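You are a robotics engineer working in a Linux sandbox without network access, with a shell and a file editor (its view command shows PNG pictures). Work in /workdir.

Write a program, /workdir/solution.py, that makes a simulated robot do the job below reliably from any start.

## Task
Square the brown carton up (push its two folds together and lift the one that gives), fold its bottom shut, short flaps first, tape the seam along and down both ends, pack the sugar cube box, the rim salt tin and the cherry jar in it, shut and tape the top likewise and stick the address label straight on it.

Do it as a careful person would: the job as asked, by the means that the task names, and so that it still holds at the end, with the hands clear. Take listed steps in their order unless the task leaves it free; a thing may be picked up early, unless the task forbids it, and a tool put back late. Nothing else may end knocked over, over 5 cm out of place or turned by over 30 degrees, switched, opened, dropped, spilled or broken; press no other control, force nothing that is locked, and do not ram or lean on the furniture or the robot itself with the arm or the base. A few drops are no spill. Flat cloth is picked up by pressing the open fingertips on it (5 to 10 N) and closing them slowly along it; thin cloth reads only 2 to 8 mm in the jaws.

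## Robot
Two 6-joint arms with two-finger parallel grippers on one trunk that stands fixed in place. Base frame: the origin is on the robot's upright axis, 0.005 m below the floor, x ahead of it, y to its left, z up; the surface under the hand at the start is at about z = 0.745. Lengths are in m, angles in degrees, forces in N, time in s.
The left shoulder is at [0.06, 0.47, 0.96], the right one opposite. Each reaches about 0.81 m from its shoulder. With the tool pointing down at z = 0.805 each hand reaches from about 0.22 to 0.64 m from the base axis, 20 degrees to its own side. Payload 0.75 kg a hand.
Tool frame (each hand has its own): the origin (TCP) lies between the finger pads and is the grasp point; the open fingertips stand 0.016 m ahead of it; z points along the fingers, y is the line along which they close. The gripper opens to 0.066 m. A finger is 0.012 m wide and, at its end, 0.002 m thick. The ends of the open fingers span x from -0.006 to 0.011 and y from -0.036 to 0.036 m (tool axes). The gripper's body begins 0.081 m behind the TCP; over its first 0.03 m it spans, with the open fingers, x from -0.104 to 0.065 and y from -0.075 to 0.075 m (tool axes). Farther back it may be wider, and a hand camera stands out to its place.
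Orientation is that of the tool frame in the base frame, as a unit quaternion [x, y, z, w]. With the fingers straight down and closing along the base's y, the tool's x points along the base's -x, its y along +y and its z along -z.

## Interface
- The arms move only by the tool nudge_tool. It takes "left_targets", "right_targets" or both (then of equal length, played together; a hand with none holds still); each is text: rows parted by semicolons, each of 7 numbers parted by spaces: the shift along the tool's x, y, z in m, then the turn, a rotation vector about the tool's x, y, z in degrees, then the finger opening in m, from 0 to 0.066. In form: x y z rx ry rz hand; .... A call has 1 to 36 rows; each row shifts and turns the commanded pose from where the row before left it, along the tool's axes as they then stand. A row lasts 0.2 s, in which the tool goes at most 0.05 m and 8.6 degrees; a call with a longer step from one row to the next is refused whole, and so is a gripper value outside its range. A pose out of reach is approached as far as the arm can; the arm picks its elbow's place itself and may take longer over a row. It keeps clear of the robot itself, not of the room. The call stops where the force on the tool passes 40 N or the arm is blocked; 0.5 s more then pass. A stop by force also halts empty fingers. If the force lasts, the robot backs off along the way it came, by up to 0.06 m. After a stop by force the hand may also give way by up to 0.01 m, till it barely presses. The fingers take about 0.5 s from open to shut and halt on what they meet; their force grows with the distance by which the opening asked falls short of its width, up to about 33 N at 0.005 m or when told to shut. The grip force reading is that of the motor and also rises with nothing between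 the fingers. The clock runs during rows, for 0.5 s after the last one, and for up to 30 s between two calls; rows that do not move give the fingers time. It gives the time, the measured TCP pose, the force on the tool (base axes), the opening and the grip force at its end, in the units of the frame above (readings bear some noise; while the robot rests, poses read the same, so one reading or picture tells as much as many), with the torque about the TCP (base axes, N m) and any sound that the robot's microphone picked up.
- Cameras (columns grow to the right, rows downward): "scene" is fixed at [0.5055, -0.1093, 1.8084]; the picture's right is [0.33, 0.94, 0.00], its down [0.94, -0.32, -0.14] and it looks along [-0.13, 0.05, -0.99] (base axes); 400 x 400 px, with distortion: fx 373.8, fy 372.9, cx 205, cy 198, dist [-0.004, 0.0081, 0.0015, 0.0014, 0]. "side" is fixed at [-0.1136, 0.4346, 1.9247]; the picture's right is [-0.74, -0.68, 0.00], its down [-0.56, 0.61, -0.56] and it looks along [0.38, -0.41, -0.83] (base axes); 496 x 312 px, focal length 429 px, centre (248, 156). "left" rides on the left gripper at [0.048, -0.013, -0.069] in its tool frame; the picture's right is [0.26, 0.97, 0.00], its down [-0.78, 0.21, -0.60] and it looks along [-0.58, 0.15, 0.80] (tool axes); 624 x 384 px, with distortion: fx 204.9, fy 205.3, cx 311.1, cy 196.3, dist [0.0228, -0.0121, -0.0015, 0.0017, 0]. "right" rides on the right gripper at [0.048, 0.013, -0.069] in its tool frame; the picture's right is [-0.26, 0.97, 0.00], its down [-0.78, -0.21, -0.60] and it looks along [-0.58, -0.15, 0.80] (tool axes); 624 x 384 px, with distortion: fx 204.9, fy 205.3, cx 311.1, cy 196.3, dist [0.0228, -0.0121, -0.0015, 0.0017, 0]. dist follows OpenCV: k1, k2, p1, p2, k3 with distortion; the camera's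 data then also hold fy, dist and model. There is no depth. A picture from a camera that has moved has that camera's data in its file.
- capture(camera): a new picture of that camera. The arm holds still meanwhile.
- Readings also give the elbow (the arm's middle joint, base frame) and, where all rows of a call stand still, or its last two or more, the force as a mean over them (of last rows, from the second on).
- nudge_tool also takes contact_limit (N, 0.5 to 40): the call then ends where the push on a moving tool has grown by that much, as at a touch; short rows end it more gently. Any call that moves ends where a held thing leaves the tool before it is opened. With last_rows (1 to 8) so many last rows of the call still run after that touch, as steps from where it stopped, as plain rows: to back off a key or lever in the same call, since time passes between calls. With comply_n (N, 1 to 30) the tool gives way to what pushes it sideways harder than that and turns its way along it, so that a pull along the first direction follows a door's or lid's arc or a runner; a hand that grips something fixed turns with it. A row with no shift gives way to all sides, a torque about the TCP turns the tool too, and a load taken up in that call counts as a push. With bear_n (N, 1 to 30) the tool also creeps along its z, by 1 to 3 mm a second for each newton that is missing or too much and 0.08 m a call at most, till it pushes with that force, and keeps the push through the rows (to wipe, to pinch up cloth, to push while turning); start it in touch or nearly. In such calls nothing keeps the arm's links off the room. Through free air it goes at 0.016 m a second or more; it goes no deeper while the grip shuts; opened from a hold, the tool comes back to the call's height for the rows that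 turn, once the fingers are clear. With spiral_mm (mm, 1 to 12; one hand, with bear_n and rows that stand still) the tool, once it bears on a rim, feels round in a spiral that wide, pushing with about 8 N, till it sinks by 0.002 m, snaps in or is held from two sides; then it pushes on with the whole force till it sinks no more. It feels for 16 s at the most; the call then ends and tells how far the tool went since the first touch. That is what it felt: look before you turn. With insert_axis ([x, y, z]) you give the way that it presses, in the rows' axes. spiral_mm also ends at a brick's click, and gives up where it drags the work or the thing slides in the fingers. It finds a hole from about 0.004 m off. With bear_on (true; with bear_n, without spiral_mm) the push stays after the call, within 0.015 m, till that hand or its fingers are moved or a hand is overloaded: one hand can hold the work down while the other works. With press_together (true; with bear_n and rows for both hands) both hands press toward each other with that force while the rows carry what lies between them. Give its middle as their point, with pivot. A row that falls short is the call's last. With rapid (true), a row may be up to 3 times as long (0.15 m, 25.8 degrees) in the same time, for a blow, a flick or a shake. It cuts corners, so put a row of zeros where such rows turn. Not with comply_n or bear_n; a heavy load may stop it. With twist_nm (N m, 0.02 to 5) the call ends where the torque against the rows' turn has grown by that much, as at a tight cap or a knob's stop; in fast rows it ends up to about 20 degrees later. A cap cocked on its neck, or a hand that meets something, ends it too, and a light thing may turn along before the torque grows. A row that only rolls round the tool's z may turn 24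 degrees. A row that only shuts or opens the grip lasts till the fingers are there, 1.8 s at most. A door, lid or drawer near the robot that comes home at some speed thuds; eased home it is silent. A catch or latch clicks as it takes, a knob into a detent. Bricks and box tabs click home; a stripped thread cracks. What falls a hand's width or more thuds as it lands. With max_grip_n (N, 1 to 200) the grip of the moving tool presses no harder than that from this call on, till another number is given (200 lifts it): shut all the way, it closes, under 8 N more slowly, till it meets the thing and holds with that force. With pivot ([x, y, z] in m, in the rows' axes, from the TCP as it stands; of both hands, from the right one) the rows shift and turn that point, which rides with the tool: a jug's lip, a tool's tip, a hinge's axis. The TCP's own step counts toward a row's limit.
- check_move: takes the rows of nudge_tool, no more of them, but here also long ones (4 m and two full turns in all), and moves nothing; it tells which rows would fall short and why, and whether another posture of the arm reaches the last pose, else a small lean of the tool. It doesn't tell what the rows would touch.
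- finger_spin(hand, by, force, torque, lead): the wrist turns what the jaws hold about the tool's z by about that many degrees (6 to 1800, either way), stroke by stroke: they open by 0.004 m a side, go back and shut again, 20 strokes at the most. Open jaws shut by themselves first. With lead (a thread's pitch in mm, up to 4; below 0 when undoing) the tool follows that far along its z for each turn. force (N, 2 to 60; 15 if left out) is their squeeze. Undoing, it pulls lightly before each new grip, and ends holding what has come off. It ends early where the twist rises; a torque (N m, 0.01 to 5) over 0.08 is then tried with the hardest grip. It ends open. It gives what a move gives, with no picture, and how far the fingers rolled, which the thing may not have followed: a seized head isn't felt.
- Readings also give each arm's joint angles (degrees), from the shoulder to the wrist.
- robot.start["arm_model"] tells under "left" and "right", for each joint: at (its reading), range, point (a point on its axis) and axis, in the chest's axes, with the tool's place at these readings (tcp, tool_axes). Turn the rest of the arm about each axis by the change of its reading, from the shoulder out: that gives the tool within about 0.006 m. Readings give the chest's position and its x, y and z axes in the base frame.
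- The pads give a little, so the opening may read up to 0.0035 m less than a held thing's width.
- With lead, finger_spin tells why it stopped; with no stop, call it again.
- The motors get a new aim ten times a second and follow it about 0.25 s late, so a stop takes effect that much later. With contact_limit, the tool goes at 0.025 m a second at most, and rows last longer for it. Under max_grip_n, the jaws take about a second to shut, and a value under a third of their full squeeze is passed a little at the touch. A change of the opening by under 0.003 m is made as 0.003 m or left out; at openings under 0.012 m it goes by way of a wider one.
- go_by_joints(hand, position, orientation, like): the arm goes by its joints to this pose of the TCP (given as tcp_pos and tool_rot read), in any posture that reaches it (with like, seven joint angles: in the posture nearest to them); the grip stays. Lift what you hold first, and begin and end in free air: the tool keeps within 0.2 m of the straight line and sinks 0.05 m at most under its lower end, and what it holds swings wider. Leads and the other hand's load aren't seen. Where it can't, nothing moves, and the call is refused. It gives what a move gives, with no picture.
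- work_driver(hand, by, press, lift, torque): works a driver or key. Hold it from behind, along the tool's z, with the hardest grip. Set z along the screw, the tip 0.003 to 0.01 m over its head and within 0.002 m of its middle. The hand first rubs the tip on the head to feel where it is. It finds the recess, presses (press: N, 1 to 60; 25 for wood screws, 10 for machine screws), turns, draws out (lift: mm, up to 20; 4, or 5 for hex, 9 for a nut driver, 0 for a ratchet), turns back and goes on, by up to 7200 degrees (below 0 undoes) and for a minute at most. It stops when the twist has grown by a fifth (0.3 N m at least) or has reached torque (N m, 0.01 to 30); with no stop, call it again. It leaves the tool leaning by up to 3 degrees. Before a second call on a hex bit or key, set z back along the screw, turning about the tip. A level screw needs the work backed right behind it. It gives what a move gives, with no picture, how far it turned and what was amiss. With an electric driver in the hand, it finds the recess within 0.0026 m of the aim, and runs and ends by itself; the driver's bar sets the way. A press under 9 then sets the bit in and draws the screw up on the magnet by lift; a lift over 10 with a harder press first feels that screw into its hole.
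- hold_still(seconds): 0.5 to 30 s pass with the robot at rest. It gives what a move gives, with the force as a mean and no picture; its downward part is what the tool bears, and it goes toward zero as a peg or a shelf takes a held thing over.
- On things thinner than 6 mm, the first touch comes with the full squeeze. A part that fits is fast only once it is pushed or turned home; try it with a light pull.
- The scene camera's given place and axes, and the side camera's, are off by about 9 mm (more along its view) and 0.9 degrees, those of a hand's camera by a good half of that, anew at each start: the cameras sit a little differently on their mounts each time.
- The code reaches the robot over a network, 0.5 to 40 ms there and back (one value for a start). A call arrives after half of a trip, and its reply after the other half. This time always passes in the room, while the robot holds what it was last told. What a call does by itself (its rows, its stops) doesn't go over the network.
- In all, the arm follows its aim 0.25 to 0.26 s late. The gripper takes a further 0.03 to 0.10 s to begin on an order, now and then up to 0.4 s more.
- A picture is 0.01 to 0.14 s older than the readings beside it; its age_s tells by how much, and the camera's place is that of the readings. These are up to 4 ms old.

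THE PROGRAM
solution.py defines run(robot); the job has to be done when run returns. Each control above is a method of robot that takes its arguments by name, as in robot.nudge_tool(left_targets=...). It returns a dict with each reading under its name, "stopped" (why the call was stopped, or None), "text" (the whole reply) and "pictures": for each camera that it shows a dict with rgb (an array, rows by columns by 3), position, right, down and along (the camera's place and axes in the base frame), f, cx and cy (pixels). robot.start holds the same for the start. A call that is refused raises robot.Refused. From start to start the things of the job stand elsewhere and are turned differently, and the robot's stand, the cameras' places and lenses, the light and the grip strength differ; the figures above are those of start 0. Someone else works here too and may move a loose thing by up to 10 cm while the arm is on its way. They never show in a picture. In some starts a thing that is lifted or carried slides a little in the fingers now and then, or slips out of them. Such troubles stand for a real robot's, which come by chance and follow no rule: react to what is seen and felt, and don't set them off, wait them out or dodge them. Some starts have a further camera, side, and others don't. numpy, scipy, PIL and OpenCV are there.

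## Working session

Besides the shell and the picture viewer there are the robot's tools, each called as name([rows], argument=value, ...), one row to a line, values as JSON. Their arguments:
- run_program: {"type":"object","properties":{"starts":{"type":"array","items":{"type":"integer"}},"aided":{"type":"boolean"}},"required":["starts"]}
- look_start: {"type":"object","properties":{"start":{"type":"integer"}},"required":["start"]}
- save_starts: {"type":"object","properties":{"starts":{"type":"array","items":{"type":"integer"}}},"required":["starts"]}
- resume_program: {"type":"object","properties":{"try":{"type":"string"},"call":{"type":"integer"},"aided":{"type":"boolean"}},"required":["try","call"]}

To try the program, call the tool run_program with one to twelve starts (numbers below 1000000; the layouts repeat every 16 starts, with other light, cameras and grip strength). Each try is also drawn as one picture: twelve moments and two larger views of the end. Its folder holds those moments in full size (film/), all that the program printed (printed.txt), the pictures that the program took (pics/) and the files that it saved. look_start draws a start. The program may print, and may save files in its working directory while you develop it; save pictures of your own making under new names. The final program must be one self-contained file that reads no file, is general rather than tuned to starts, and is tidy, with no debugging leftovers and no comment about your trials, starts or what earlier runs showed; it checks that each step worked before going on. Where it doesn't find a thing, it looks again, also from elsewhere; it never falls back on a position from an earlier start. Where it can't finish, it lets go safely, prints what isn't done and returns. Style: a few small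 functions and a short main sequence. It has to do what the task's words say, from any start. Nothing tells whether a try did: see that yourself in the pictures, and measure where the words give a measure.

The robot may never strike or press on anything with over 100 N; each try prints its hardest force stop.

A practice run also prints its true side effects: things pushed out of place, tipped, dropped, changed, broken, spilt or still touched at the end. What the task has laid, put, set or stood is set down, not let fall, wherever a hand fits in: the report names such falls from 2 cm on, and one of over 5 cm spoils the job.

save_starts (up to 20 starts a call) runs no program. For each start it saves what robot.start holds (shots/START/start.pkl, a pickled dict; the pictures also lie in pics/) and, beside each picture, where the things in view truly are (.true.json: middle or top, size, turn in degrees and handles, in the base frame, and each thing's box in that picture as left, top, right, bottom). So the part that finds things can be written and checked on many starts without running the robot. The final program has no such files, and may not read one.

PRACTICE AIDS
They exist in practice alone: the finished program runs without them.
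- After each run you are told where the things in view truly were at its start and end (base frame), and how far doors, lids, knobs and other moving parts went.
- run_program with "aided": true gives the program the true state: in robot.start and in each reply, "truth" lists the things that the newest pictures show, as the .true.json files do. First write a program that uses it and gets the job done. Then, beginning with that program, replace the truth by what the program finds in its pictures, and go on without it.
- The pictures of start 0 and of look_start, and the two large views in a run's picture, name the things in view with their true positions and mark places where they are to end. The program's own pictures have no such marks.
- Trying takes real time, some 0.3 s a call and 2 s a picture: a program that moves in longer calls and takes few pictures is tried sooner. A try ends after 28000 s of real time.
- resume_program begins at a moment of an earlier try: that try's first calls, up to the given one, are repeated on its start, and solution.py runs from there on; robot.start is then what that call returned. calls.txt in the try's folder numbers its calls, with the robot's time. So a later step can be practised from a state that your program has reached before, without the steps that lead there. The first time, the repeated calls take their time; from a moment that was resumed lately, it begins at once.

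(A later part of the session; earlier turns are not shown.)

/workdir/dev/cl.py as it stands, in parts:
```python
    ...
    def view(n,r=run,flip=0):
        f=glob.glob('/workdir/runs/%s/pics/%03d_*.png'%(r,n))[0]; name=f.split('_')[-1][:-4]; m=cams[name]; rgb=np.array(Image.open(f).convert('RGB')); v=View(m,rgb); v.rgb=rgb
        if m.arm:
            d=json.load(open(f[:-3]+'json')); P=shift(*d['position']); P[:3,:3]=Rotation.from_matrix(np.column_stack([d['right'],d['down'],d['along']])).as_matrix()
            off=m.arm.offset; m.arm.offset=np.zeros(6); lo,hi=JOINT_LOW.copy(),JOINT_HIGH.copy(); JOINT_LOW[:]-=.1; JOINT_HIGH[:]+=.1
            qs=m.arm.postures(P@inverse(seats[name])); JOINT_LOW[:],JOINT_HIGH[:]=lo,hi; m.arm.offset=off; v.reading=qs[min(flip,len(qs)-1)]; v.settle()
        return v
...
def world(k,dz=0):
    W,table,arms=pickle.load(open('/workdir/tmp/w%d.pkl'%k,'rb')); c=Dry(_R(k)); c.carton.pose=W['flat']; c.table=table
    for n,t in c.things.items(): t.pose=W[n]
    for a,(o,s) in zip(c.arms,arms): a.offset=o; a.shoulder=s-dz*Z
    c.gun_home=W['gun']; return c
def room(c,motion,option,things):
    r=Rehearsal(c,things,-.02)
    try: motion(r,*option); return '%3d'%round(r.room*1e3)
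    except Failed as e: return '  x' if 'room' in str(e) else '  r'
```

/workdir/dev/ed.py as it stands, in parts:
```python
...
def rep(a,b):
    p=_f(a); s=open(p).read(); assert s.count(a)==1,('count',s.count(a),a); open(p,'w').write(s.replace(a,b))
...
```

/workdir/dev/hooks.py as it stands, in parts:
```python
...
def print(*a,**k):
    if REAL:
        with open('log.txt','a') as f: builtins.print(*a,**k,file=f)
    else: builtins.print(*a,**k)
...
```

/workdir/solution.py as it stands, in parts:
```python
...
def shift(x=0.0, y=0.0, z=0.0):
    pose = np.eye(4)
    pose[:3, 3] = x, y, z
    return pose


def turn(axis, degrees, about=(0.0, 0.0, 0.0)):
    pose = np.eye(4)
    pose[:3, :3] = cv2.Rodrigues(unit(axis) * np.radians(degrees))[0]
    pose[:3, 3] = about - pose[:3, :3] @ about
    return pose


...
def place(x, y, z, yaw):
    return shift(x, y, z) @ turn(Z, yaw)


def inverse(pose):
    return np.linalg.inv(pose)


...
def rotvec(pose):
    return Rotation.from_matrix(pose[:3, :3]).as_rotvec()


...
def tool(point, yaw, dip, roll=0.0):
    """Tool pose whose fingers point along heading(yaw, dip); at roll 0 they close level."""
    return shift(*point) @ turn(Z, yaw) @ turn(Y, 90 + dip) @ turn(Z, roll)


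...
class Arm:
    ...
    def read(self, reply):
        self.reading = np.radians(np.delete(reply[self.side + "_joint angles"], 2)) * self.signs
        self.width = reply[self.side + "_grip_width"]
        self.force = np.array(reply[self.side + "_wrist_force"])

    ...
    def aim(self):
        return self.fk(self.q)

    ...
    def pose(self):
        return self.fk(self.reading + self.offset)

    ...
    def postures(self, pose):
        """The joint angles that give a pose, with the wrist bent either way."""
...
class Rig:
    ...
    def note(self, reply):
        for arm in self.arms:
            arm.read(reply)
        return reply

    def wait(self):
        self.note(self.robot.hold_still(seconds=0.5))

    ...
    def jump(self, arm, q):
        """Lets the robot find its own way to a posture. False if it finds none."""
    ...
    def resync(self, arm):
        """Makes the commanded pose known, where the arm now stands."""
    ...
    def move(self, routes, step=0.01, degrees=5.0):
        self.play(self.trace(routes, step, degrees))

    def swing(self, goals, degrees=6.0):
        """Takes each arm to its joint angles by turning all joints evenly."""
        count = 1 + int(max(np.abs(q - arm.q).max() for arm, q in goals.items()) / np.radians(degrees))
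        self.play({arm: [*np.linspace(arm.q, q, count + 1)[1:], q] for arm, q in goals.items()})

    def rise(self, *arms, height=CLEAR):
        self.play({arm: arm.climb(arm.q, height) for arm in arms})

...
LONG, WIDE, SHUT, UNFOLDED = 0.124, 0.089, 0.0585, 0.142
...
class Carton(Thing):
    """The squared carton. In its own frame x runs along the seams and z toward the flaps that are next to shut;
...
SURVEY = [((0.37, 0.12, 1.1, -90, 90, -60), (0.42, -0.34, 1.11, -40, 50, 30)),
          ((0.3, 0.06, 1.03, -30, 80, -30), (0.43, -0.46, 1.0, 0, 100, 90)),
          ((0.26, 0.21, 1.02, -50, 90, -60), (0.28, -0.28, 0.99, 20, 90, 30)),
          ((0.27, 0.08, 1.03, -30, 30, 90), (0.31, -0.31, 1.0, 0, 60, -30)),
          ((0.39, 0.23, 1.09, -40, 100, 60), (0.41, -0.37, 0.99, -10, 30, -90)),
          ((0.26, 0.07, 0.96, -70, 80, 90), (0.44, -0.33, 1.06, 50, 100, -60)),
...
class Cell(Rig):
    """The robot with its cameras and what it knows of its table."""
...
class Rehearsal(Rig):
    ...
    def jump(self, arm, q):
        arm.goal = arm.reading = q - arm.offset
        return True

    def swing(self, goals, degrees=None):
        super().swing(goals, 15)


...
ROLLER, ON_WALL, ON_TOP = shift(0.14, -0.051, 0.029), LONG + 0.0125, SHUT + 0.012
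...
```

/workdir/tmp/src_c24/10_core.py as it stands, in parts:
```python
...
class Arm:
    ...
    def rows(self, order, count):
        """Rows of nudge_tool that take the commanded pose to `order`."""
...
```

View /workdir/tmp/v1.png

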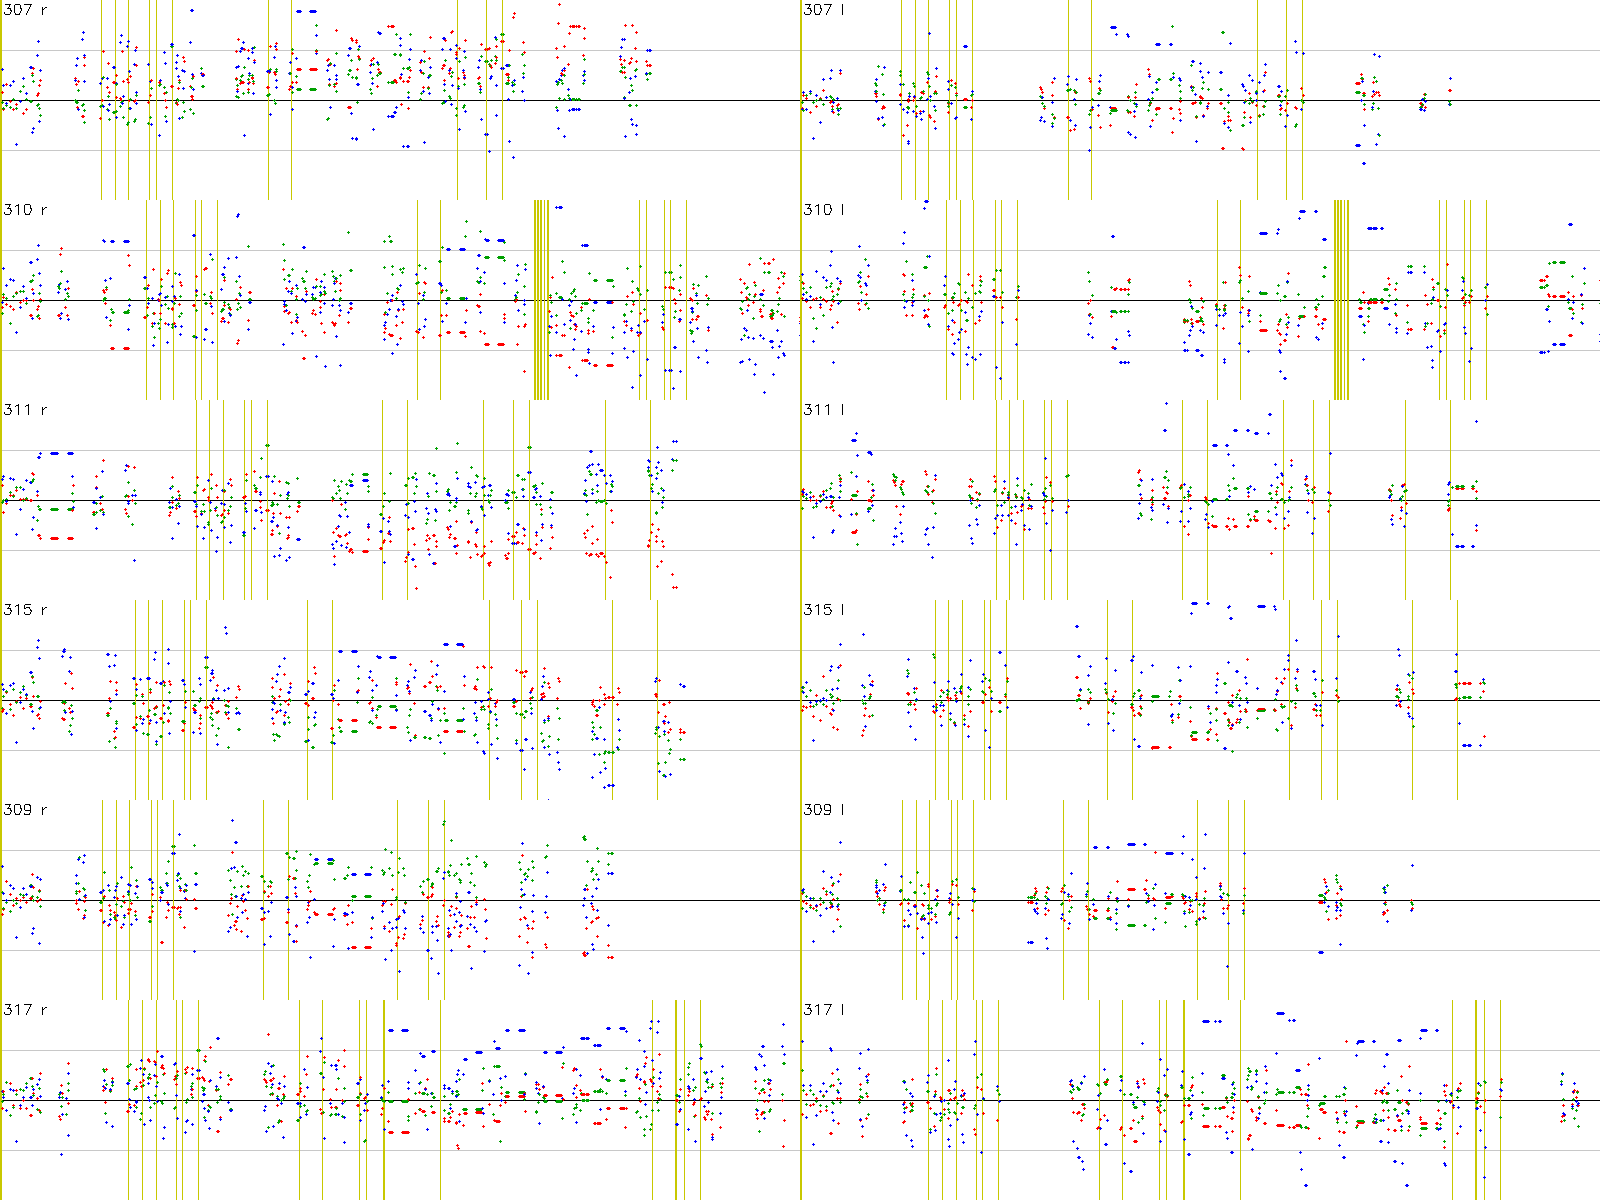

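```bash
cd /workdir && cat src/*.py > solution.py && cat >> solution.py <<'E'

def run(robot):
    np.set_printoptions(precision=2, suppress=True, linewidth=200)
    c=Cell(robot); r=c.right; l=c.left
    for a in c.arms: c.resync(a)
    c.rise(*c.arms)
    Q=[{arm: arm.postures(tool(view[:3], *view[3:]))[0] for arm, view in zip(c.arms, pair)} for pair in SURVEY]
    def ref(tag):
        c.swing(Q[1]); c.swing(Q[0]); c.wait(); print(tag,*[(-a.lag*1e3,np.degrees(a.reading-a.goal)) for a in c.arms])
    ref('begin')
    for i in range(8): c.move({a:[a.aim@shift(.02,.01,-.03)@turn(Z,20),a.aim@shift(-.02,.03,-.02)@turn(X,10),a.aim] for a in c.arms},step=.002,degrees=1)
    ref('after rows')
    for a in c.arms: p=a.pose; print(c.jump(a,a.q),(a.pose-p)[:3,3]*1e3)
    ref('after jump')
    for row,n in (('0 0 -0.00004 0 0 0.004',6),('0 0 0.00006 0 0 -0.006',6),('0 0 -0.0004 0 0 0.04',2)):
        p=r.pose
        for i in range(n): c.note(robot.nudge_tool(right_targets=';'.join([row+' 0.066']*36)))
        d=inverse(p)@r.pose; print(row,36*n,d[:3,3]*1e3,np.degrees(rotvec(d)))
E
```

```text
(no output)
```

run_program(starts=[0], aided=true)

```text
start 0: the program ran to its end; ended at 246 s after 44 calls; force stops 0; side effects: none; picture: runs/170_start0/film.png
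truly, at the start (base frame, m): brown carton middle [0.407, -0.194, 0.746], turned -92.0 degrees; sugar cube box middle [0.505, -0.037, 0.762], turned -11.0 degrees; brown carton inside top [0.357, -0.192, 0.833], turned -92.0 degrees; rim salt tin middle [0.382, 0.242, 0.762], turned -99.0 degrees; cherry jar middle [0.388, -0.016, 0.775], turned -57.0 degrees; address label middle [0.491, 0.12, 0.82], turned -92.0 degrees; label feeder middle [0.517, 0.12, 0.782], turned -92.0 degrees; brown carton left bottom flap middle [0.314, -0.155, 0.753], turned to 0.0 degrees (shut 90.0, open 0.0); brown carton left wall middle [0.408, -0.159, 0.753], turned to 2.0 degrees (shut 90.0, open 0.0); brown carton front bottom flap middle [0.308, -0.19, 0.746], turned to 0.0 degrees (shut 90.0, open 0.0); brown carton back bottom flap middle [0.301, -0.36, 0.756], turned to 0.0 degrees (shut 90.0, open 0.0); brown carton back wall middle [0.4, -0.364, 0.756], turned to 178.0 degrees (shut 90.0, open 0.0); brown carton left top flap middle [0.503, -0.163, 0.753], turned to 0.0 degrees (shut 90.0, open 0.0); brown carton front top flap middle [0.506, -0.199, 0.746], turned to 0.0 degrees (shut 90.0, open 0.0); brown carton back top flap middle [0.498, -0.368, 0.756], turned to 0.0 degrees (shut 90.0, open 0.0)
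truly, at the end (base frame, m): brown carton middle [0.407, -0.194, 0.746], turned -92.0 degrees; sugar cube box middle [0.505, -0.037, 0.762], turned -11.0 degrees; brown carton inside top [0.357, -0.192, 0.833], turned -92.0 degrees; rim salt tin middle [0.382, 0.242, 0.762], turned -99.0 degrees; cherry jar middle [0.388, -0.016, 0.775], turned -57.0 degrees; address label middle [0.491, 0.12, 0.82], turned -92.0 degrees; brown carton back wall middle [0.4, -0.364, 0.756], turned to 178.0 degrees (shut 90.0, open 0.0); label feeder middle [0.517, 0.12, 0.782], turned -92.0 degrees; brown carton back top flap middle [0.498, -0.368, 0.756], turned to 0.0 degrees (shut 90.0, open 0.0); brown carton back bottom flap middle [0.301, -0.36, 0.756], turned to 0.0 degrees (shut 90.0, open 0.0); brown carton left wall middle [0.408, -0.159, 0.753], turned to 2.0 degrees (shut 90.0, open 0.0); brown carton front top flap middle [0.506, -0.199, 0.746], turned to 0.0 degrees (shut 90.0, open 0.0); brown carton front bottom flap middle [0.308, -0.19, 0.746], turned to 0.0 degrees (shut 90.0, open 0.0); brown carton left top flap middle [0.503, -0.163, 0.753], turned to 0.0 degrees (shut 90.0, open 0.0); red tape gun middle [0.381, -0.587, 0.774], turned 8.0 degrees; brown carton left bottom flap middle [0.314, -0.155, 0.753], turned to 0.0 degrees (shut 90.0, open 0.0)
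truly, parts that move: brown carton left bottom flap turns from 90 (shut) to 0 (open) degrees: 0 at the start, 0 to 0 on the way, 0 at the end; brown carton left wall turns from 90 (shut) to 0 (open) degrees: 2 at the start, 2 to 2 on the way, 2 at the end; brown carton front bottom flap turns from 90 (shut) to 0 (open) degrees: 0 at the start, 0 to 0 on the way, 0 at the end; brown carton back bottom flap turns from 90 (shut) to 0 (open) degrees: 0 at the start, 0 to 0 on the way, 0 at the end; brown carton back wall turns from 90 (shut) to 0 (open) degrees: 178 at the start, 178 to 178 on the way, 178 at the end; brown carton left top flap turns from 90 (shut) to 0 (open) degrees: 0 at the start, 0 to 0 on the way, 0 at the end; brown carton front top flap turns from 90 (shut) to 0 (open) degrees: 0 at the start, 0 to 0 on the way, 0 at the end; brown carton back top flap turns from 90 (shut) to 0 (open) degrees: 0 at the start, 0 to 0 on the way, 0 at the end
begin (array([ 1.44, -1.28,  1.08]), array([ 0.07,  0.61, -1.22, -0.1 ,  0.51,  0.07])) (array([-0.51,  1.75,  0.7 ]), array([ 0.32,  0.06, -0.16, -0.11,  0.17,  0.24]))
after rows (array([10.36, -4.74,  0.91]), array([ 0.87,  2.61, -4.52, -0.8 ,  1.11,  0.57])) (array([-0.65, -4.33, -6.13]), array([-0.88, -0.24,  1.04,  0.89, -0.63,  0.84]))
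True [ -4.91   1.93 -14.15]
True [-0.07  3.25  3.06]
after jump (array([ 1.41, -0.51,  0.91]), array([ 0.17,  0.51, -1.02, -0.2 ,  0.51,  0.07])) (array([ 0.22, -1.24, -0.39]), array([-0.18, -0.14,  0.24, -0.01, -0.23, -0.06]))
0 0 -0.00004 0 0 0.004 216 [ 0. -0.  0.] [0. 0. 0.]
0 0 0.00006 0 0 -0.006 216 [-1.79  1.19 14.88] [-0.97  0.09 -1.3 ]
0 0 -0.0004 0 0 0.04 72 [  3.67  -3.09 -19.29] [ 1.14 -0.4   1.4 ]
```

```bash
cd /workdir && sed -n '/^def run(robot):$/,$p' solution.py | awk '/^def run/{n++} n==2' > tmp/drift_test.py; grep -n "^def turn" -A10 src/10_core.py; grep -n "^def rotvec" -A3 src/10_core.py; sh e.sh <<'E'
rep('''        """Rows of nudge_tool that take the commanded pose to `order`."""''','''        """Rows of nudge_tool that take the commanded pose to `order`, rounded as the robot rounds them."""''')
rep('''            rows.append(" ".join("%.6f" % v for v in (*step[:3, 3], *np.degrees(rotvec(step)), self.grip)))
''','''            degrees = np.degrees(rotvec(step)).round(2)
            step[:3, :3], step[:3, 3] = Rotation.from_rotvec(np.radians(degrees)).as_matrix(), step[:3, 3].round(4)
            rows.append(" ".join("%.4f" % v for v in (*step[:3, 3], *degrees, self.grip)))
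''')
rep('''    """Both arms, moved in true base coordinates."""
''','''    """Both arms, moved in true base coordinates."""

    retries = 0
''')
rep('''    for _ in range(6):
        try:
            return step(cell)''','''    for cell.retries in range(6):
        try:
            return step(cell)''')
rep('''    """Rolls tape over the far end, along the seam and down the near end, and cuts it. The left hand holds the carton."""
''','''    """Rolls tape over the far end, along the seam and down the near end, and cuts it. The left hand holds the carton.

    Retries vary how hard the roller presses on the far end and how high it goes over the ends of the flaps."""
''')
rep('''    up = [*((ON_WALL, z, angle, -4.5) for z in (0.045, 0.012, 0.048)), (ON_WALL, ON_TOP, angle - 8, -3),
          (0.114, ON_TOP + 0.004, 96), (0.104''','''    up = [*((ON_WALL, z, angle, -push) for z in (0.045, 0.012, 0.048)), (ON_WALL, over, angle - 8, -3),
          (0.114, over + 0.005, 96), (0.104''')
rep('''    onto = [(0.16, 0.12, 100), (0.155''','''    push, over = np.add((4.5, ON_TOP + 0.004), np.multiply((0.6, 0.004), rig.retries % 3))
    onto = [(0.16, 0.12, 100), (0.155''')
E
cat src/*.py tmp/drift_test.py > solution.py; python3 -c "import solution"; for k in $(seq 346 357); do echo $k $(stat -c %y runs/167_start$k/pics/007_left.png | cut -c12-19) $(stat -c %y runs/167_start$k/film.png | cut -c12-19) $(tail -1 runs/167_start$k/calls.txt); done
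```

```text
43:def turn(axis, degrees, about=(0.0, 0.0, 0.0)):
44-    pose = np.eye(4)
45-    pose[:3, :3] = cv2.Rodrigues(unit(axis) * np.radians(degrees))[0]
46-    pose[:3, 3] = about - pose[:3, :3] @ about
47-    return pose
48-
49-
50-def twist(six):
51-    """The pose given by a shift and a rotation vector."""
52-    pose = shift(*six[:3])
53-    pose[:3, :3] = cv2.Rodrigues(np.array(six[3:], float))[0]
69:def rotvec(pose):
70-    return Rotation.from_matrix(pose[:3, :3]).as_rotvec()
71-
72-
346 00:00:00 00:00:00 754 1516.6 s nudge_tool
347 00:00:00 00:00:00 734 1449.2 s nudge_tool
348 00:00:00 00:00:00 752 1492.0 s nudge_tool
349 00:00:00 00:00:00 950 1870.3 s nudge_tool
350 00:00:00 00:00:00 1245 2562.2 s nudge_tool
351 00:00:00 00:00:00 1030 2093.3 s nudge_tool
352 00:00:00 00:00:00 939 1895.7 s nudge_tool
353 00:00:00 00:00:00 719 1481.2 s nudge_tool
354 00:00:00 00:00:00 706 1395.0 s nudge_tool
355 00:00:00 00:00:00 734 1506.3 s nudge_tool
356 00:00:00 00:00:00 790 1564.2 s nudge_tool
357 00:00:00 00:00:00 713 1396.7 s nudge_tool
```

run_program(starts=[0], aided=true)

```text
start 0: the program ran to its end; ended at 246 s after 44 calls; force stops 0; side effects: none; picture: runs/171_start0/film.png
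truly, at the start (base frame, m): brown carton middle [0.407, -0.194, 0.746], turned -92.0 degrees; sugar cube box middle [0.505, -0.037, 0.762], turned -11.0 degrees; brown carton inside top [0.357, -0.192, 0.833], turned -92.0 degrees; rim salt tin middle [0.382, 0.242, 0.762], turned -99.0 degrees; cherry jar middle [0.388, -0.016, 0.775], turned -57.0 degrees; address label middle [0.491, 0.12, 0.82], turned -92.0 degrees; label feeder middle [0.517, 0.12, 0.782], turned -92.0 degrees; brown carton left bottom flap middle [0.314, -0.155, 0.753], turned to 0.0 degrees (shut 90.0, open 0.0); brown carton left wall middle [0.408, -0.159, 0.753], turned to 2.0 degrees (shut 90.0, open 0.0); brown carton front bottom flap middle [0.308, -0.19, 0.746], turned to 0.0 degrees (shut 90.0, open 0.0); brown carton back bottom flap middle [0.301, -0.36, 0.756], turned to 0.0 degrees (shut 90.0, open 0.0); brown carton back wall middle [0.4, -0.364, 0.756], turned to 178.0 degrees (shut 90.0, open 0.0); brown carton left top flap middle [0.503, -0.163, 0.753], turned to 0.0 degrees (shut 90.0, open 0.0); brown carton front top flap middle [0.506, -0.199, 0.746], turned to 0.0 degrees (shut 90.0, open 0.0); brown carton back top flap middle [0.498, -0.368, 0.756], turned to 0.0 degrees (shut 90.0, open 0.0)
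truly, at the end (base frame, m): brown carton middle [0.407, -0.194, 0.746], turned -92.0 degrees; sugar cube box middle [0.505, -0.037, 0.762], turned -11.0 degrees; brown carton inside top [0.357, -0.192, 0.833], turned -92.0 degrees; rim salt tin middle [0.382, 0.242, 0.762], turned -99.0 degrees; cherry jar middle [0.388, -0.016, 0.775], turned -57.0 degrees; address label middle [0.491, 0.12, 0.82], turned -92.0 degrees; brown carton back wall middle [0.4, -0.364, 0.756], turned to 178.0 degrees (shut 90.0, open 0.0); label feeder middle [0.517, 0.12, 0.782], turned -92.0 degrees; brown carton back top flap middle [0.498, -0.368, 0.756], turned to 0.0 degrees (shut 90.0, open 0.0); brown carton back bottom flap middle [0.301, -0.36, 0.756], turned to 0.0 degrees (shut 90.0, open 0.0); brown carton left wall middle [0.408, -0.159, 0.753], turned to 2.0 degrees (shut 90.0, open 0.0); brown carton front top flap middle [0.506, -0.199, 0.746], turned to 0.0 degrees (shut 90.0, open 0.0); brown carton front bottom flap middle [0.308, -0.19, 0.746], turned to 0.0 degrees (shut 90.0, open 0.0); brown carton left top flap middle [0.503, -0.163, 0.753], turned to 0.0 degrees (shut 90.0, open 0.0); red tape gun middle [0.381, -0.587, 0.774], turned 8.0 degrees; brown carton left bottom flap middle [0.314, -0.155, 0.753], turned to 0.0 degrees (shut 90.0, open 0.0)
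truly, parts that move: brown carton left bottom flap turns from 90 (shut) to 0 (open) degrees: 0 at the start, 0 to 0 on the way, 0 at the end; brown carton left wall turns from 90 (shut) to 0 (open) degrees: 2 at the start, 2 to 2 on the way, 2 at the end; brown carton front bottom flap turns from 90 (shut) to 0 (open) degrees: 0 at the start, 0 to 0 on the way, 0 at the end; brown carton back bottom flap turns from 90 (shut) to 0 (open) degrees: 0 at the start, 0 to 0 on the way, 0 at the end; brown carton back wall turns from 90 (shut) to 0 (open) degrees: 178 at the start, 178 to 178 on the way, 178 at the end; brown carton left top flap turns from 90 (shut) to 0 (open) degrees: 0 at the start, 0 to 0 on the way, 0 at the end; brown carton front top flap turns from 90 (shut) to 0 (open) degrees: 0 at the start, 0 to 0 on the way, 0 at the end; brown carton back top flap turns from 90 (shut) to 0 (open) degrees: 0 at the start, 0 to 0 on the way, 0 at the end
begin (array([ 1.62, -1.48,  0.41]), array([ 0.07,  0.51, -0.92, -0.1 ,  0.21,  0.07])) (array([-1.14,  1.55,  1.08]), array([ 0.32, -0.04, -0.16, -0.01,  0.27,  0.24]))
after rows (array([-0.56, -0.76,  0.53]), array([-0.03,  0.01, -0.12, -0.2 ,  0.01, -0.03])) (array([-0.42,  0.6 ,  0.23]), array([ 0.22,  0.16, -0.16, -0.21,  0.37,  0.24]))
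True [0. 0. 0.]
True [0. 0. 0.]
after jump (array([ 1.11, -0.67,  0.39]), array([ 0.17,  0.21, -0.42, -0.3 ,  0.01,  0.27])) (array([-0.49, -1.88,  0.17]), array([-0.18, -0.24,  0.24, -0.01, -0.03,  0.14]))
0 0 -0.00004 0 0 0.004 216 [0. 0. 0.] [-0.  0. -0.]
0 0 0.00006 0 0 -0.006 216 [-1.71  1.67 15.63] [-1.12  0.14 -1.58]
0 0 -0.0004 0 0 0.04 72 [  5.28  -2.72 -19.78] [ 1.25 -0.32  1.46]
```

```bash
cd /workdir && cat src/*.py > solution.py && python3 -c "import solution" && grep -c "^def run(robot)" solution.py && awk 'length>124' solution.py | wc -l && diff -r tmp/src_c24 src; rm -rf tmp/src_c25; cp -r src tmp/src_c25; cat > tmp/q.py <<'E'
exec(open('/workdir/dev/cl.py').read())
for k in (0,14,15):
    c=world(k); z=c.carton.pose[2,3]
    for ends in ((SHUT,SHUT),(UNFOLDED,SHUT)):
        c.carton=Carton(place(.39,-.2,z,-45),0,*ends); out=[]
        for c.retries in (0,1,2): out.append(room(c,room_to_tape,(c.carton.frame,118,0),[]))
        builtins.print(k,ends,out)
E
timeout 100 python3 tmp/q.py
```

```text
1
0
diff -r tmp/src_c24/10_core.py src/10_core.py
306c306
<         """Rows of nudge_tool that take the commanded pose to `order`."""
---
>         """Rows of nudge_tool that take the commanded pose to `order`, rounded as the robot rounds them."""
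310c310,312
<             rows.append(" ".join("%.6f" % v for v in (*step[:3, 3], *np.degrees(rotvec(step)), self.grip)))
---
>             degrees = np.degrees(rotvec(step)).round(2)
>             step[:3, :3], step[:3, 3] = Rotation.from_rotvec(np.radians(degrees)).as_matrix(), step[:3, 3].round(4)
>             rows.append(" ".join("%.4f" % v for v in (*step[:3, 3], *degrees, self.grip)))
316a319,320
> 
>     retries = 0
diff -r tmp/src_c24/50_tape.py src/50_tape.py
104c104,106
<     """Rolls tape over the far end, along the seam and down the near end, and cuts it. The left hand holds the carton."""
---
>     """Rolls tape over the far end, along the seam and down the near end, and cuts it. The left hand holds the carton.
> 
>     Retries vary how hard the roller presses on the far end and how high it goes over the ends of the flaps."""
106a109
>     push, over = np.add((4.5, ON_TOP + 0.004), np.multiply((0.6, 0.004), rig.retries % 3))
108,109c111,112
<     up = [*((ON_WALL, z, angle, -4.5) for z in (0.045, 0.012, 0.048)), (ON_WALL, ON_TOP, angle - 8, -3),
<           (0.114, ON_TOP + 0.004, 96), (0.104, ON_TOP, 85, 0, -6), (0.06, ON_TOP, 80, 0, -6)]
---
>     up = [*((ON_WALL, z, angle, -push) for z in (0.045, 0.012, 0.048)), (ON_WALL, over, angle - 8, -3),
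>           (0.114, over + 0.005, 96), (0.104, ON_TOP, 85, 0, -6), (0.06, ON_TOP, 80, 0, -6)]
diff -r tmp/src_c24/90_main.py src/90_main.py
28c28
<     for _ in range(6):
---
>     for cell.retries in range(6):Traceback (most recent call last):
  File "/workdir/tmp/q.py", line 3, in <module>
    c=world(k); z=c.carton.pose[2,3]
  File "<string>", line 23, in world
FileNotFoundError: [Errno 2] No such file or directory: '/workdir/tmp/w0.pkl'
```

```bash
cd /workdir && K=$(ls tmp/w[0-9]*.pkl | head -3 | sed 's/[^0-9]//g' | tr '\n' ','); sed -i "s/for k in (0,14,15)/for k in ($K)/" tmp/q.py && timeout 100 python3 tmp/q.py && cmp solution.py <(cat src/*.py) && echo clean
```

```text
246 (0.0585, 0.0585) ['  6', '  6', '  6']
246 (0.142, 0.0585) [' 15', ' 15', ' 15']
249 (0.0585, 0.0585) ['  9', '  9', '  9']
249 (0.142, 0.0585) [' 15', ' 15', ' 15']
clean
```

run_program(starts=[350,351,358,359,360,361,362,363,364,365,366,367])

```text
start 350: the program ran to its end; ended at 1497 s after 760 calls; force stops 0; side effects: none; picture: runs/172_start350/film.png
truly, at the start (base frame, m): brown carton middle [0.339, -0.093, 0.74], turned -91.0 degrees; sugar cube box middle [0.24, 0.155, 0.755], turned -91.0 degrees; brown carton inside top [0.289, -0.092, 0.827], turned -91.0 degrees; rim salt tin middle [0.388, 0.073, 0.755], turned -108.0 degrees; cherry jar middle [0.471, 0.057, 0.768], turned 162.0 degrees; address label middle [0.451, 0.179, 0.813], turned -91.0 degrees; label feeder middle [0.477, 0.179, 0.776], turned -91.0 degrees; brown carton left wall middle [0.34, -0.058, 0.747], turned to 2.0 degrees (shut 90.0, open 0.0); brown carton left bottom flap middle [0.245, -0.055, 0.747], turned to 0.0 degrees (shut 90.0, open 0.0); brown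 carton left top flap middle [0.435, -0.06, 0.747], turned to 0.0 degrees (shut 90.0, open 0.0); brown carton front bottom flap middle [0.24, -0.09, 0.74], turned to 0.0 degrees (shut 90.0, open 0.0); brown carton front top flap middle [0.438, -0.095, 0.74], turned to 0.0 degrees (shut 90.0, open 0.0); brown carton back wall middle [0.334, -0.263, 0.75], turned to 178.0 degrees (shut 90.0, open 0.0); brown carton back bottom flap middle [0.236, -0.26, 0.75], turned to 0.0 degrees (shut 90.0, open 0.0); brown carton back top flap middle [0.433, -0.265, 0.75], turned to 0.0 degrees (shut 90.0, open 0.0); leaflet middle [0.715, -0.188, 0.871], turned -91.0 degrees
truly, at the end (base frame, m): brown carton middle [0.46, -0.15, 0.796], turned -53.0 degrees; sugar cube box middle [0.392, -0.202, 0.762], turned 127.0 degrees; brown carton inside top [0.391, -0.202, 0.746], turned -53.0 degrees; rim salt tin middle [0.339, -0.131, 0.762], turned -9.0 degrees; cherry jar middle [0.445, -0.273, 0.775], turned 80.0 degrees; address label middle [0.411, -0.164, 0.853], turned -143.0 degrees; brown carton back top flap middle [0.353, -0.224, 0.851], turned to 90.1 degrees (shut 90.0, open 0.0); brown carton right top flap middle [0.438, -0.262, 0.847], turned to 90.0 degrees (shut 90.0, open 0.0); red tape gun middle [0.348, -0.534, 0.767], turned 8.0 degrees; brown carton back wall middle [0.319, -0.25, 0.796], turned to 88.3 degrees (shut 90.0, open 0.0); brown carton right wall middle [0.463, -0.297, 0.796], turned to 91.7 degrees (shut 90.0, open 0.0); brown carton front top flap middle [0.426, -0.176, 0.851], turned to 90.2 degrees (shut 90.0, open 0.0)
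truly, parts that move: brown carton left wall turns from 90 (shut) to 0 (open) degrees: 2 at the start, 2 to 135 on the way, 91.7 at the end; brown carton left bottom flap turns from 90 (shut) to 0 (open) degrees: 0 at the start, 0 to 108.9 on the way, 89.7 at the end; brown carton left top flap turns from 90 (shut) to 0 (open) degrees: 0 at the start, 0 to 108.3 on the way, 90 at the end; brown carton front bottom flap turns from 90 (shut) to 0 (open) degrees: 0 at the start, -0.3 to 90.3 on the way, 90 at the end; brown carton front top flap turns from 90 (shut) to 0 (open) degrees: 0 at the start, -0.9 to 90.3 on the way, 90.2 at the end; brown carton back wall turns from 90 (shut) to 0 (open) degrees: 178 at the start, 45 to 178 on the way, 88.3 at the end; brown carton back bottom flap turns from 90 (shut) to 0 (open) degrees: 0 at the start, -0.4 to 90.3 on the way, 90 at the end; brown carton back top flap turns from 90 (shut) to 0 (open) degrees: 0 at the start, 0 to 90.3 on the way, 90.1 at the end

start 351: the program ran to its end; ended at 1414 s after 660 calls; force stops 0; side effects: none; picture: runs/172_start351/film.png
truly, at the start (base frame, m): brown carton middle [0.398, -0.13, 0.748], turned -97.0 degrees; sugar cube box middle [0.557, 0.156, 0.763], turned 112.0 degrees; brown carton inside top [0.349, -0.124, 0.834], turned -97.0 degrees; rim salt tin middle [0.571, 0.014, 0.763], turned -62.0 degrees; cherry jar middle [0.415, 0.119, 0.776], turned 146.0 degrees; address label middle [0.661, 0.15, 0.821], turned -109.0 degrees; brown carton left bottom flap middle [0.308, -0.084, 0.755], turned to 0.0 degrees (shut 90.0, open 0.0); brown carton front bottom flap middle [0.3, -0.118, 0.748], turned to 0.0 degrees (shut 90.0,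 open 0.0); brown carton left wall middle [0.402, -0.095, 0.755], turned to 2.0 degrees (shut 90.0, open 0.0); brown carton back bottom flap middle [0.279, -0.287, 0.757], turned to 0.0 degrees (shut 90.0, open 0.0); brown carton back wall middle [0.377, -0.299, 0.757], turned to 178.0 degrees (shut 90.0, open 0.0); brown carton right bottom flap middle [0.279, -0.322, 0.751], turned to -0.0 degrees (shut 90.0, open 0.0); brown carton left top flap middle [0.497, -0.107, 0.755], turned to 0.0 degrees (shut 90.0, open 0.0); brown carton front top flap middle [0.496, -0.142, 0.748], turned to 0.0 degrees (shut 90.0, open 0.0); brown carton right wall middle [0.373, -0.334, 0.751], turned to 2.0 degrees (shut 90.0, open 0.0); brown carton back top flap middle [0.476, -0.311, 0.757], turned to 0.0 degrees (shut 90.0, open 0.0)
truly, at the end (base frame, m): brown carton middle [0.465, -0.253, 0.803], turned -83.0 degrees; sugar cube box middle [0.381, -0.27, 0.77], turned -82.0 degrees; brown carton inside top [0.379, -0.264, 0.754], turned -83.0 degrees; rim salt tin middle [0.642, -0.016, 0.763], turned -61.0 degrees; cherry jar middle [0.393, -0.349, 0.783], turned 5.0 degrees; address label middle [0.661, 0.15, 0.821], turned -109.0 degrees; brown carton right top flap middle [0.394, -0.382, 0.898], turned to -0.0 degrees (shut 90.0, open 0.0); brown carton back top flap middle [0.293, -0.268, 0.902], turned to 1.1 degrees (shut 90.0, open 0.0); brown carton front top flap middle [0.465, -0.253, 0.902], turned to 0.4 degrees (shut 90.0, open 0.0); brown carton right wall middle [0.393, -0.382, 0.803], turned to 92.0 degrees (shut 90.0, open 0.0); brown carton back wall middle [0.292, -0.269, 0.803], turned to 88.0 degrees (shut 90.0, open 0.0); brown carton left top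 flap middle [0.364, -0.14, 0.898], turned to 0.0 degrees (shut 90.0, open 0.0)
truly, parts that move: brown carton left bottom flap turns from 90 (shut) to 0 (open) degrees: 0 at the start, 0 to 109.9 on the way, 89.8 at the end; brown carton front bottom flap turns from 90 (shut) to 0 (open) degrees: 0 at the start, -0.2 to 90.3 on the way, 90.1 at the end; brown carton left wall turns from 90 (shut) to 0 (open) degrees: 2 at the start, 2 to 135 on the way, 92 at the end; brown carton back bottom flap turns from 90 (shut) to 0 (open) degrees: 0 at the start, -0.1 to 90.3 on the way, 90.1 at the end; brown carton back wall turns from 90 (shut) to 0 (open) degrees: 178 at the start, 45 to 178 on the way, 88 at the end; brown carton right bottom flap turns from 90 (shut) to 0 (open) degrees: -0 at the start, -0 to 107.6 on the way, 89.8 at the end; brown carton left top flap turns from 90 (shut) to 0 (open) degrees: 0 at the start, 0 to 0 on the way, 0 at the end; brown carton front top flap turns from 90 (shut) to 0 (open) degrees: 0 at the start, 0 to 2.9 on the way, 0.4 at the end
Stopped because there is no room to take a good. Not done: pack the goods, fold the top shut, tape the top, stick the label on, put the tape gun back.

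start 358: the program ran to its end; ended at 2689 s after 1484 calls; force stops 0; side effects: none; picture: runs/172_start358/film.png
truly, at the start (base frame, m): brown carton middle [0.332, -0.089, 0.741], turned -99.0 degrees; sugar cube box middle [0.272, 0.153, 0.757], turned -134.0 degrees; brown carton inside top [0.283, -0.082, 0.828], turned -99.0 degrees; rim salt tin middle [0.368, 0.335, 0.757], turned 2.0 degrees; cherry jar middle [0.362, 0.087, 0.77], turned 25.0 degrees; address label middle [0.496, 0.126, 0.815], turned -114.0 degrees; brown carton left wall middle [0.338, -0.055, 0.748], turned to 2.0 degrees (shut 90.0, open 0.0); brown carton left top flap middle [0.431, -0.069, 0.748], turned to 0.0 degrees (shut 90.0, open 0.0); brown carton front top flap middle [0.43, -0.105, 0.741], turned to 0.0 degrees (shut 90.0, open 0.0); brown carton left bottom flap middle [0.244, -0.04, 0.748], turned to 0.0 degrees (shut 90.0, open 0.0); brown carton front bottom flap middle [0.235, -0.074, 0.741], turned to 0.0 degrees (shut 90.0, open 0.0); brown carton back wall middle [0.306, -0.257, 0.751], turned to 178.0 degrees (shut 90.0, open 0.0); brown carton back top flap middle [0.404, -0.272, 0.751], turned to 0.0 degrees (shut 90.0, open 0.0); brown carton back bottom flap middle [0.208, -0.242, 0.751], turned to 0.0 degrees (shut 90.0, open 0.0); label feeder middle [0.519, 0.116, 0.777], turned -114.0 degrees; leaflet middle [0.622, -0.214, 0.872], turned -96.0 degrees
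truly, at the end (base frame, m): brown carton middle [0.461, -0.153, 0.797], turned -55.0 degrees; sugar cube box middle [0.39, -0.201, 0.764], turned -56.0 degrees; brown carton inside top [0.39, -0.203, 0.747], turned -55.0 degrees; rim salt tin middle [0.346, -0.135, 0.764], turned -28.0 degrees; cherry jar middle [0.435, -0.267, 0.777], turned -173.0 degrees; address label middle [0.5, 0.125, 0.827], turned -114.0 degrees; brown carton back top flap middle [0.351, -0.223, 0.853], turned to 89.6 degrees (shut 90.0, open 0.0); brown carton right top flap middle [0.434, -0.264, 0.849], turned to 90.0 degrees (shut 90.0, open 0.0); brown carton back wall middle [0.315, -0.248, 0.797], turned to 88.2 degrees (shut 90.0, open 0.0); red tape gun middle [0.405, -0.592, 0.769], turned 17.0 degrees
truly, parts that move: brown carton left wall turns from 90 (shut) to 0 (open) degrees: 2 at the start, 2 to 135 on the way, 91.8 at the end; brown carton left top flap turns from 90 (shut) to 0 (open) degrees: 0 at the start, 0 to 106 on the way, 90 at the end; brown carton front top flap turns from 90 (shut) to 0 (open) degrees: 0 at the start, -0.4 to 90.3 on the way, 90.2 at the end; brown carton left bottom flap turns from 90 (shut) to 0 (open) degrees: 0 at the start, 0 to 108.6 on the way, 89.7 at the end; brown carton front bottom flap turns from 90 (shut) to 0 (open) degrees: 0 at the start, 0 to 90.3 on the way, 90 at the end; brown carton back wall turns from 90 (shut) to 0 (open) degrees: 178 at the start, 45 to 178 on the way, 88.2 at the end; brown carton back top flap turns from 90 (shut) to 0 (open) degrees: 0 at the start, -0.2 to 90.3 on the way, 89.6 at the end; brown carton back bottom flap turns from 90 (shut) to 0 (open) degrees: 0 at the start, 0 to 90.3 on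 the way, 90 at the end
Stopped because the label is not in its place. Not done: stick the label on, put the tape gun back.

start 359: the program ran to its end; ended at 1498 s after 780 calls; force stops 0; side effects: none; picture: runs/172_start359/film.png
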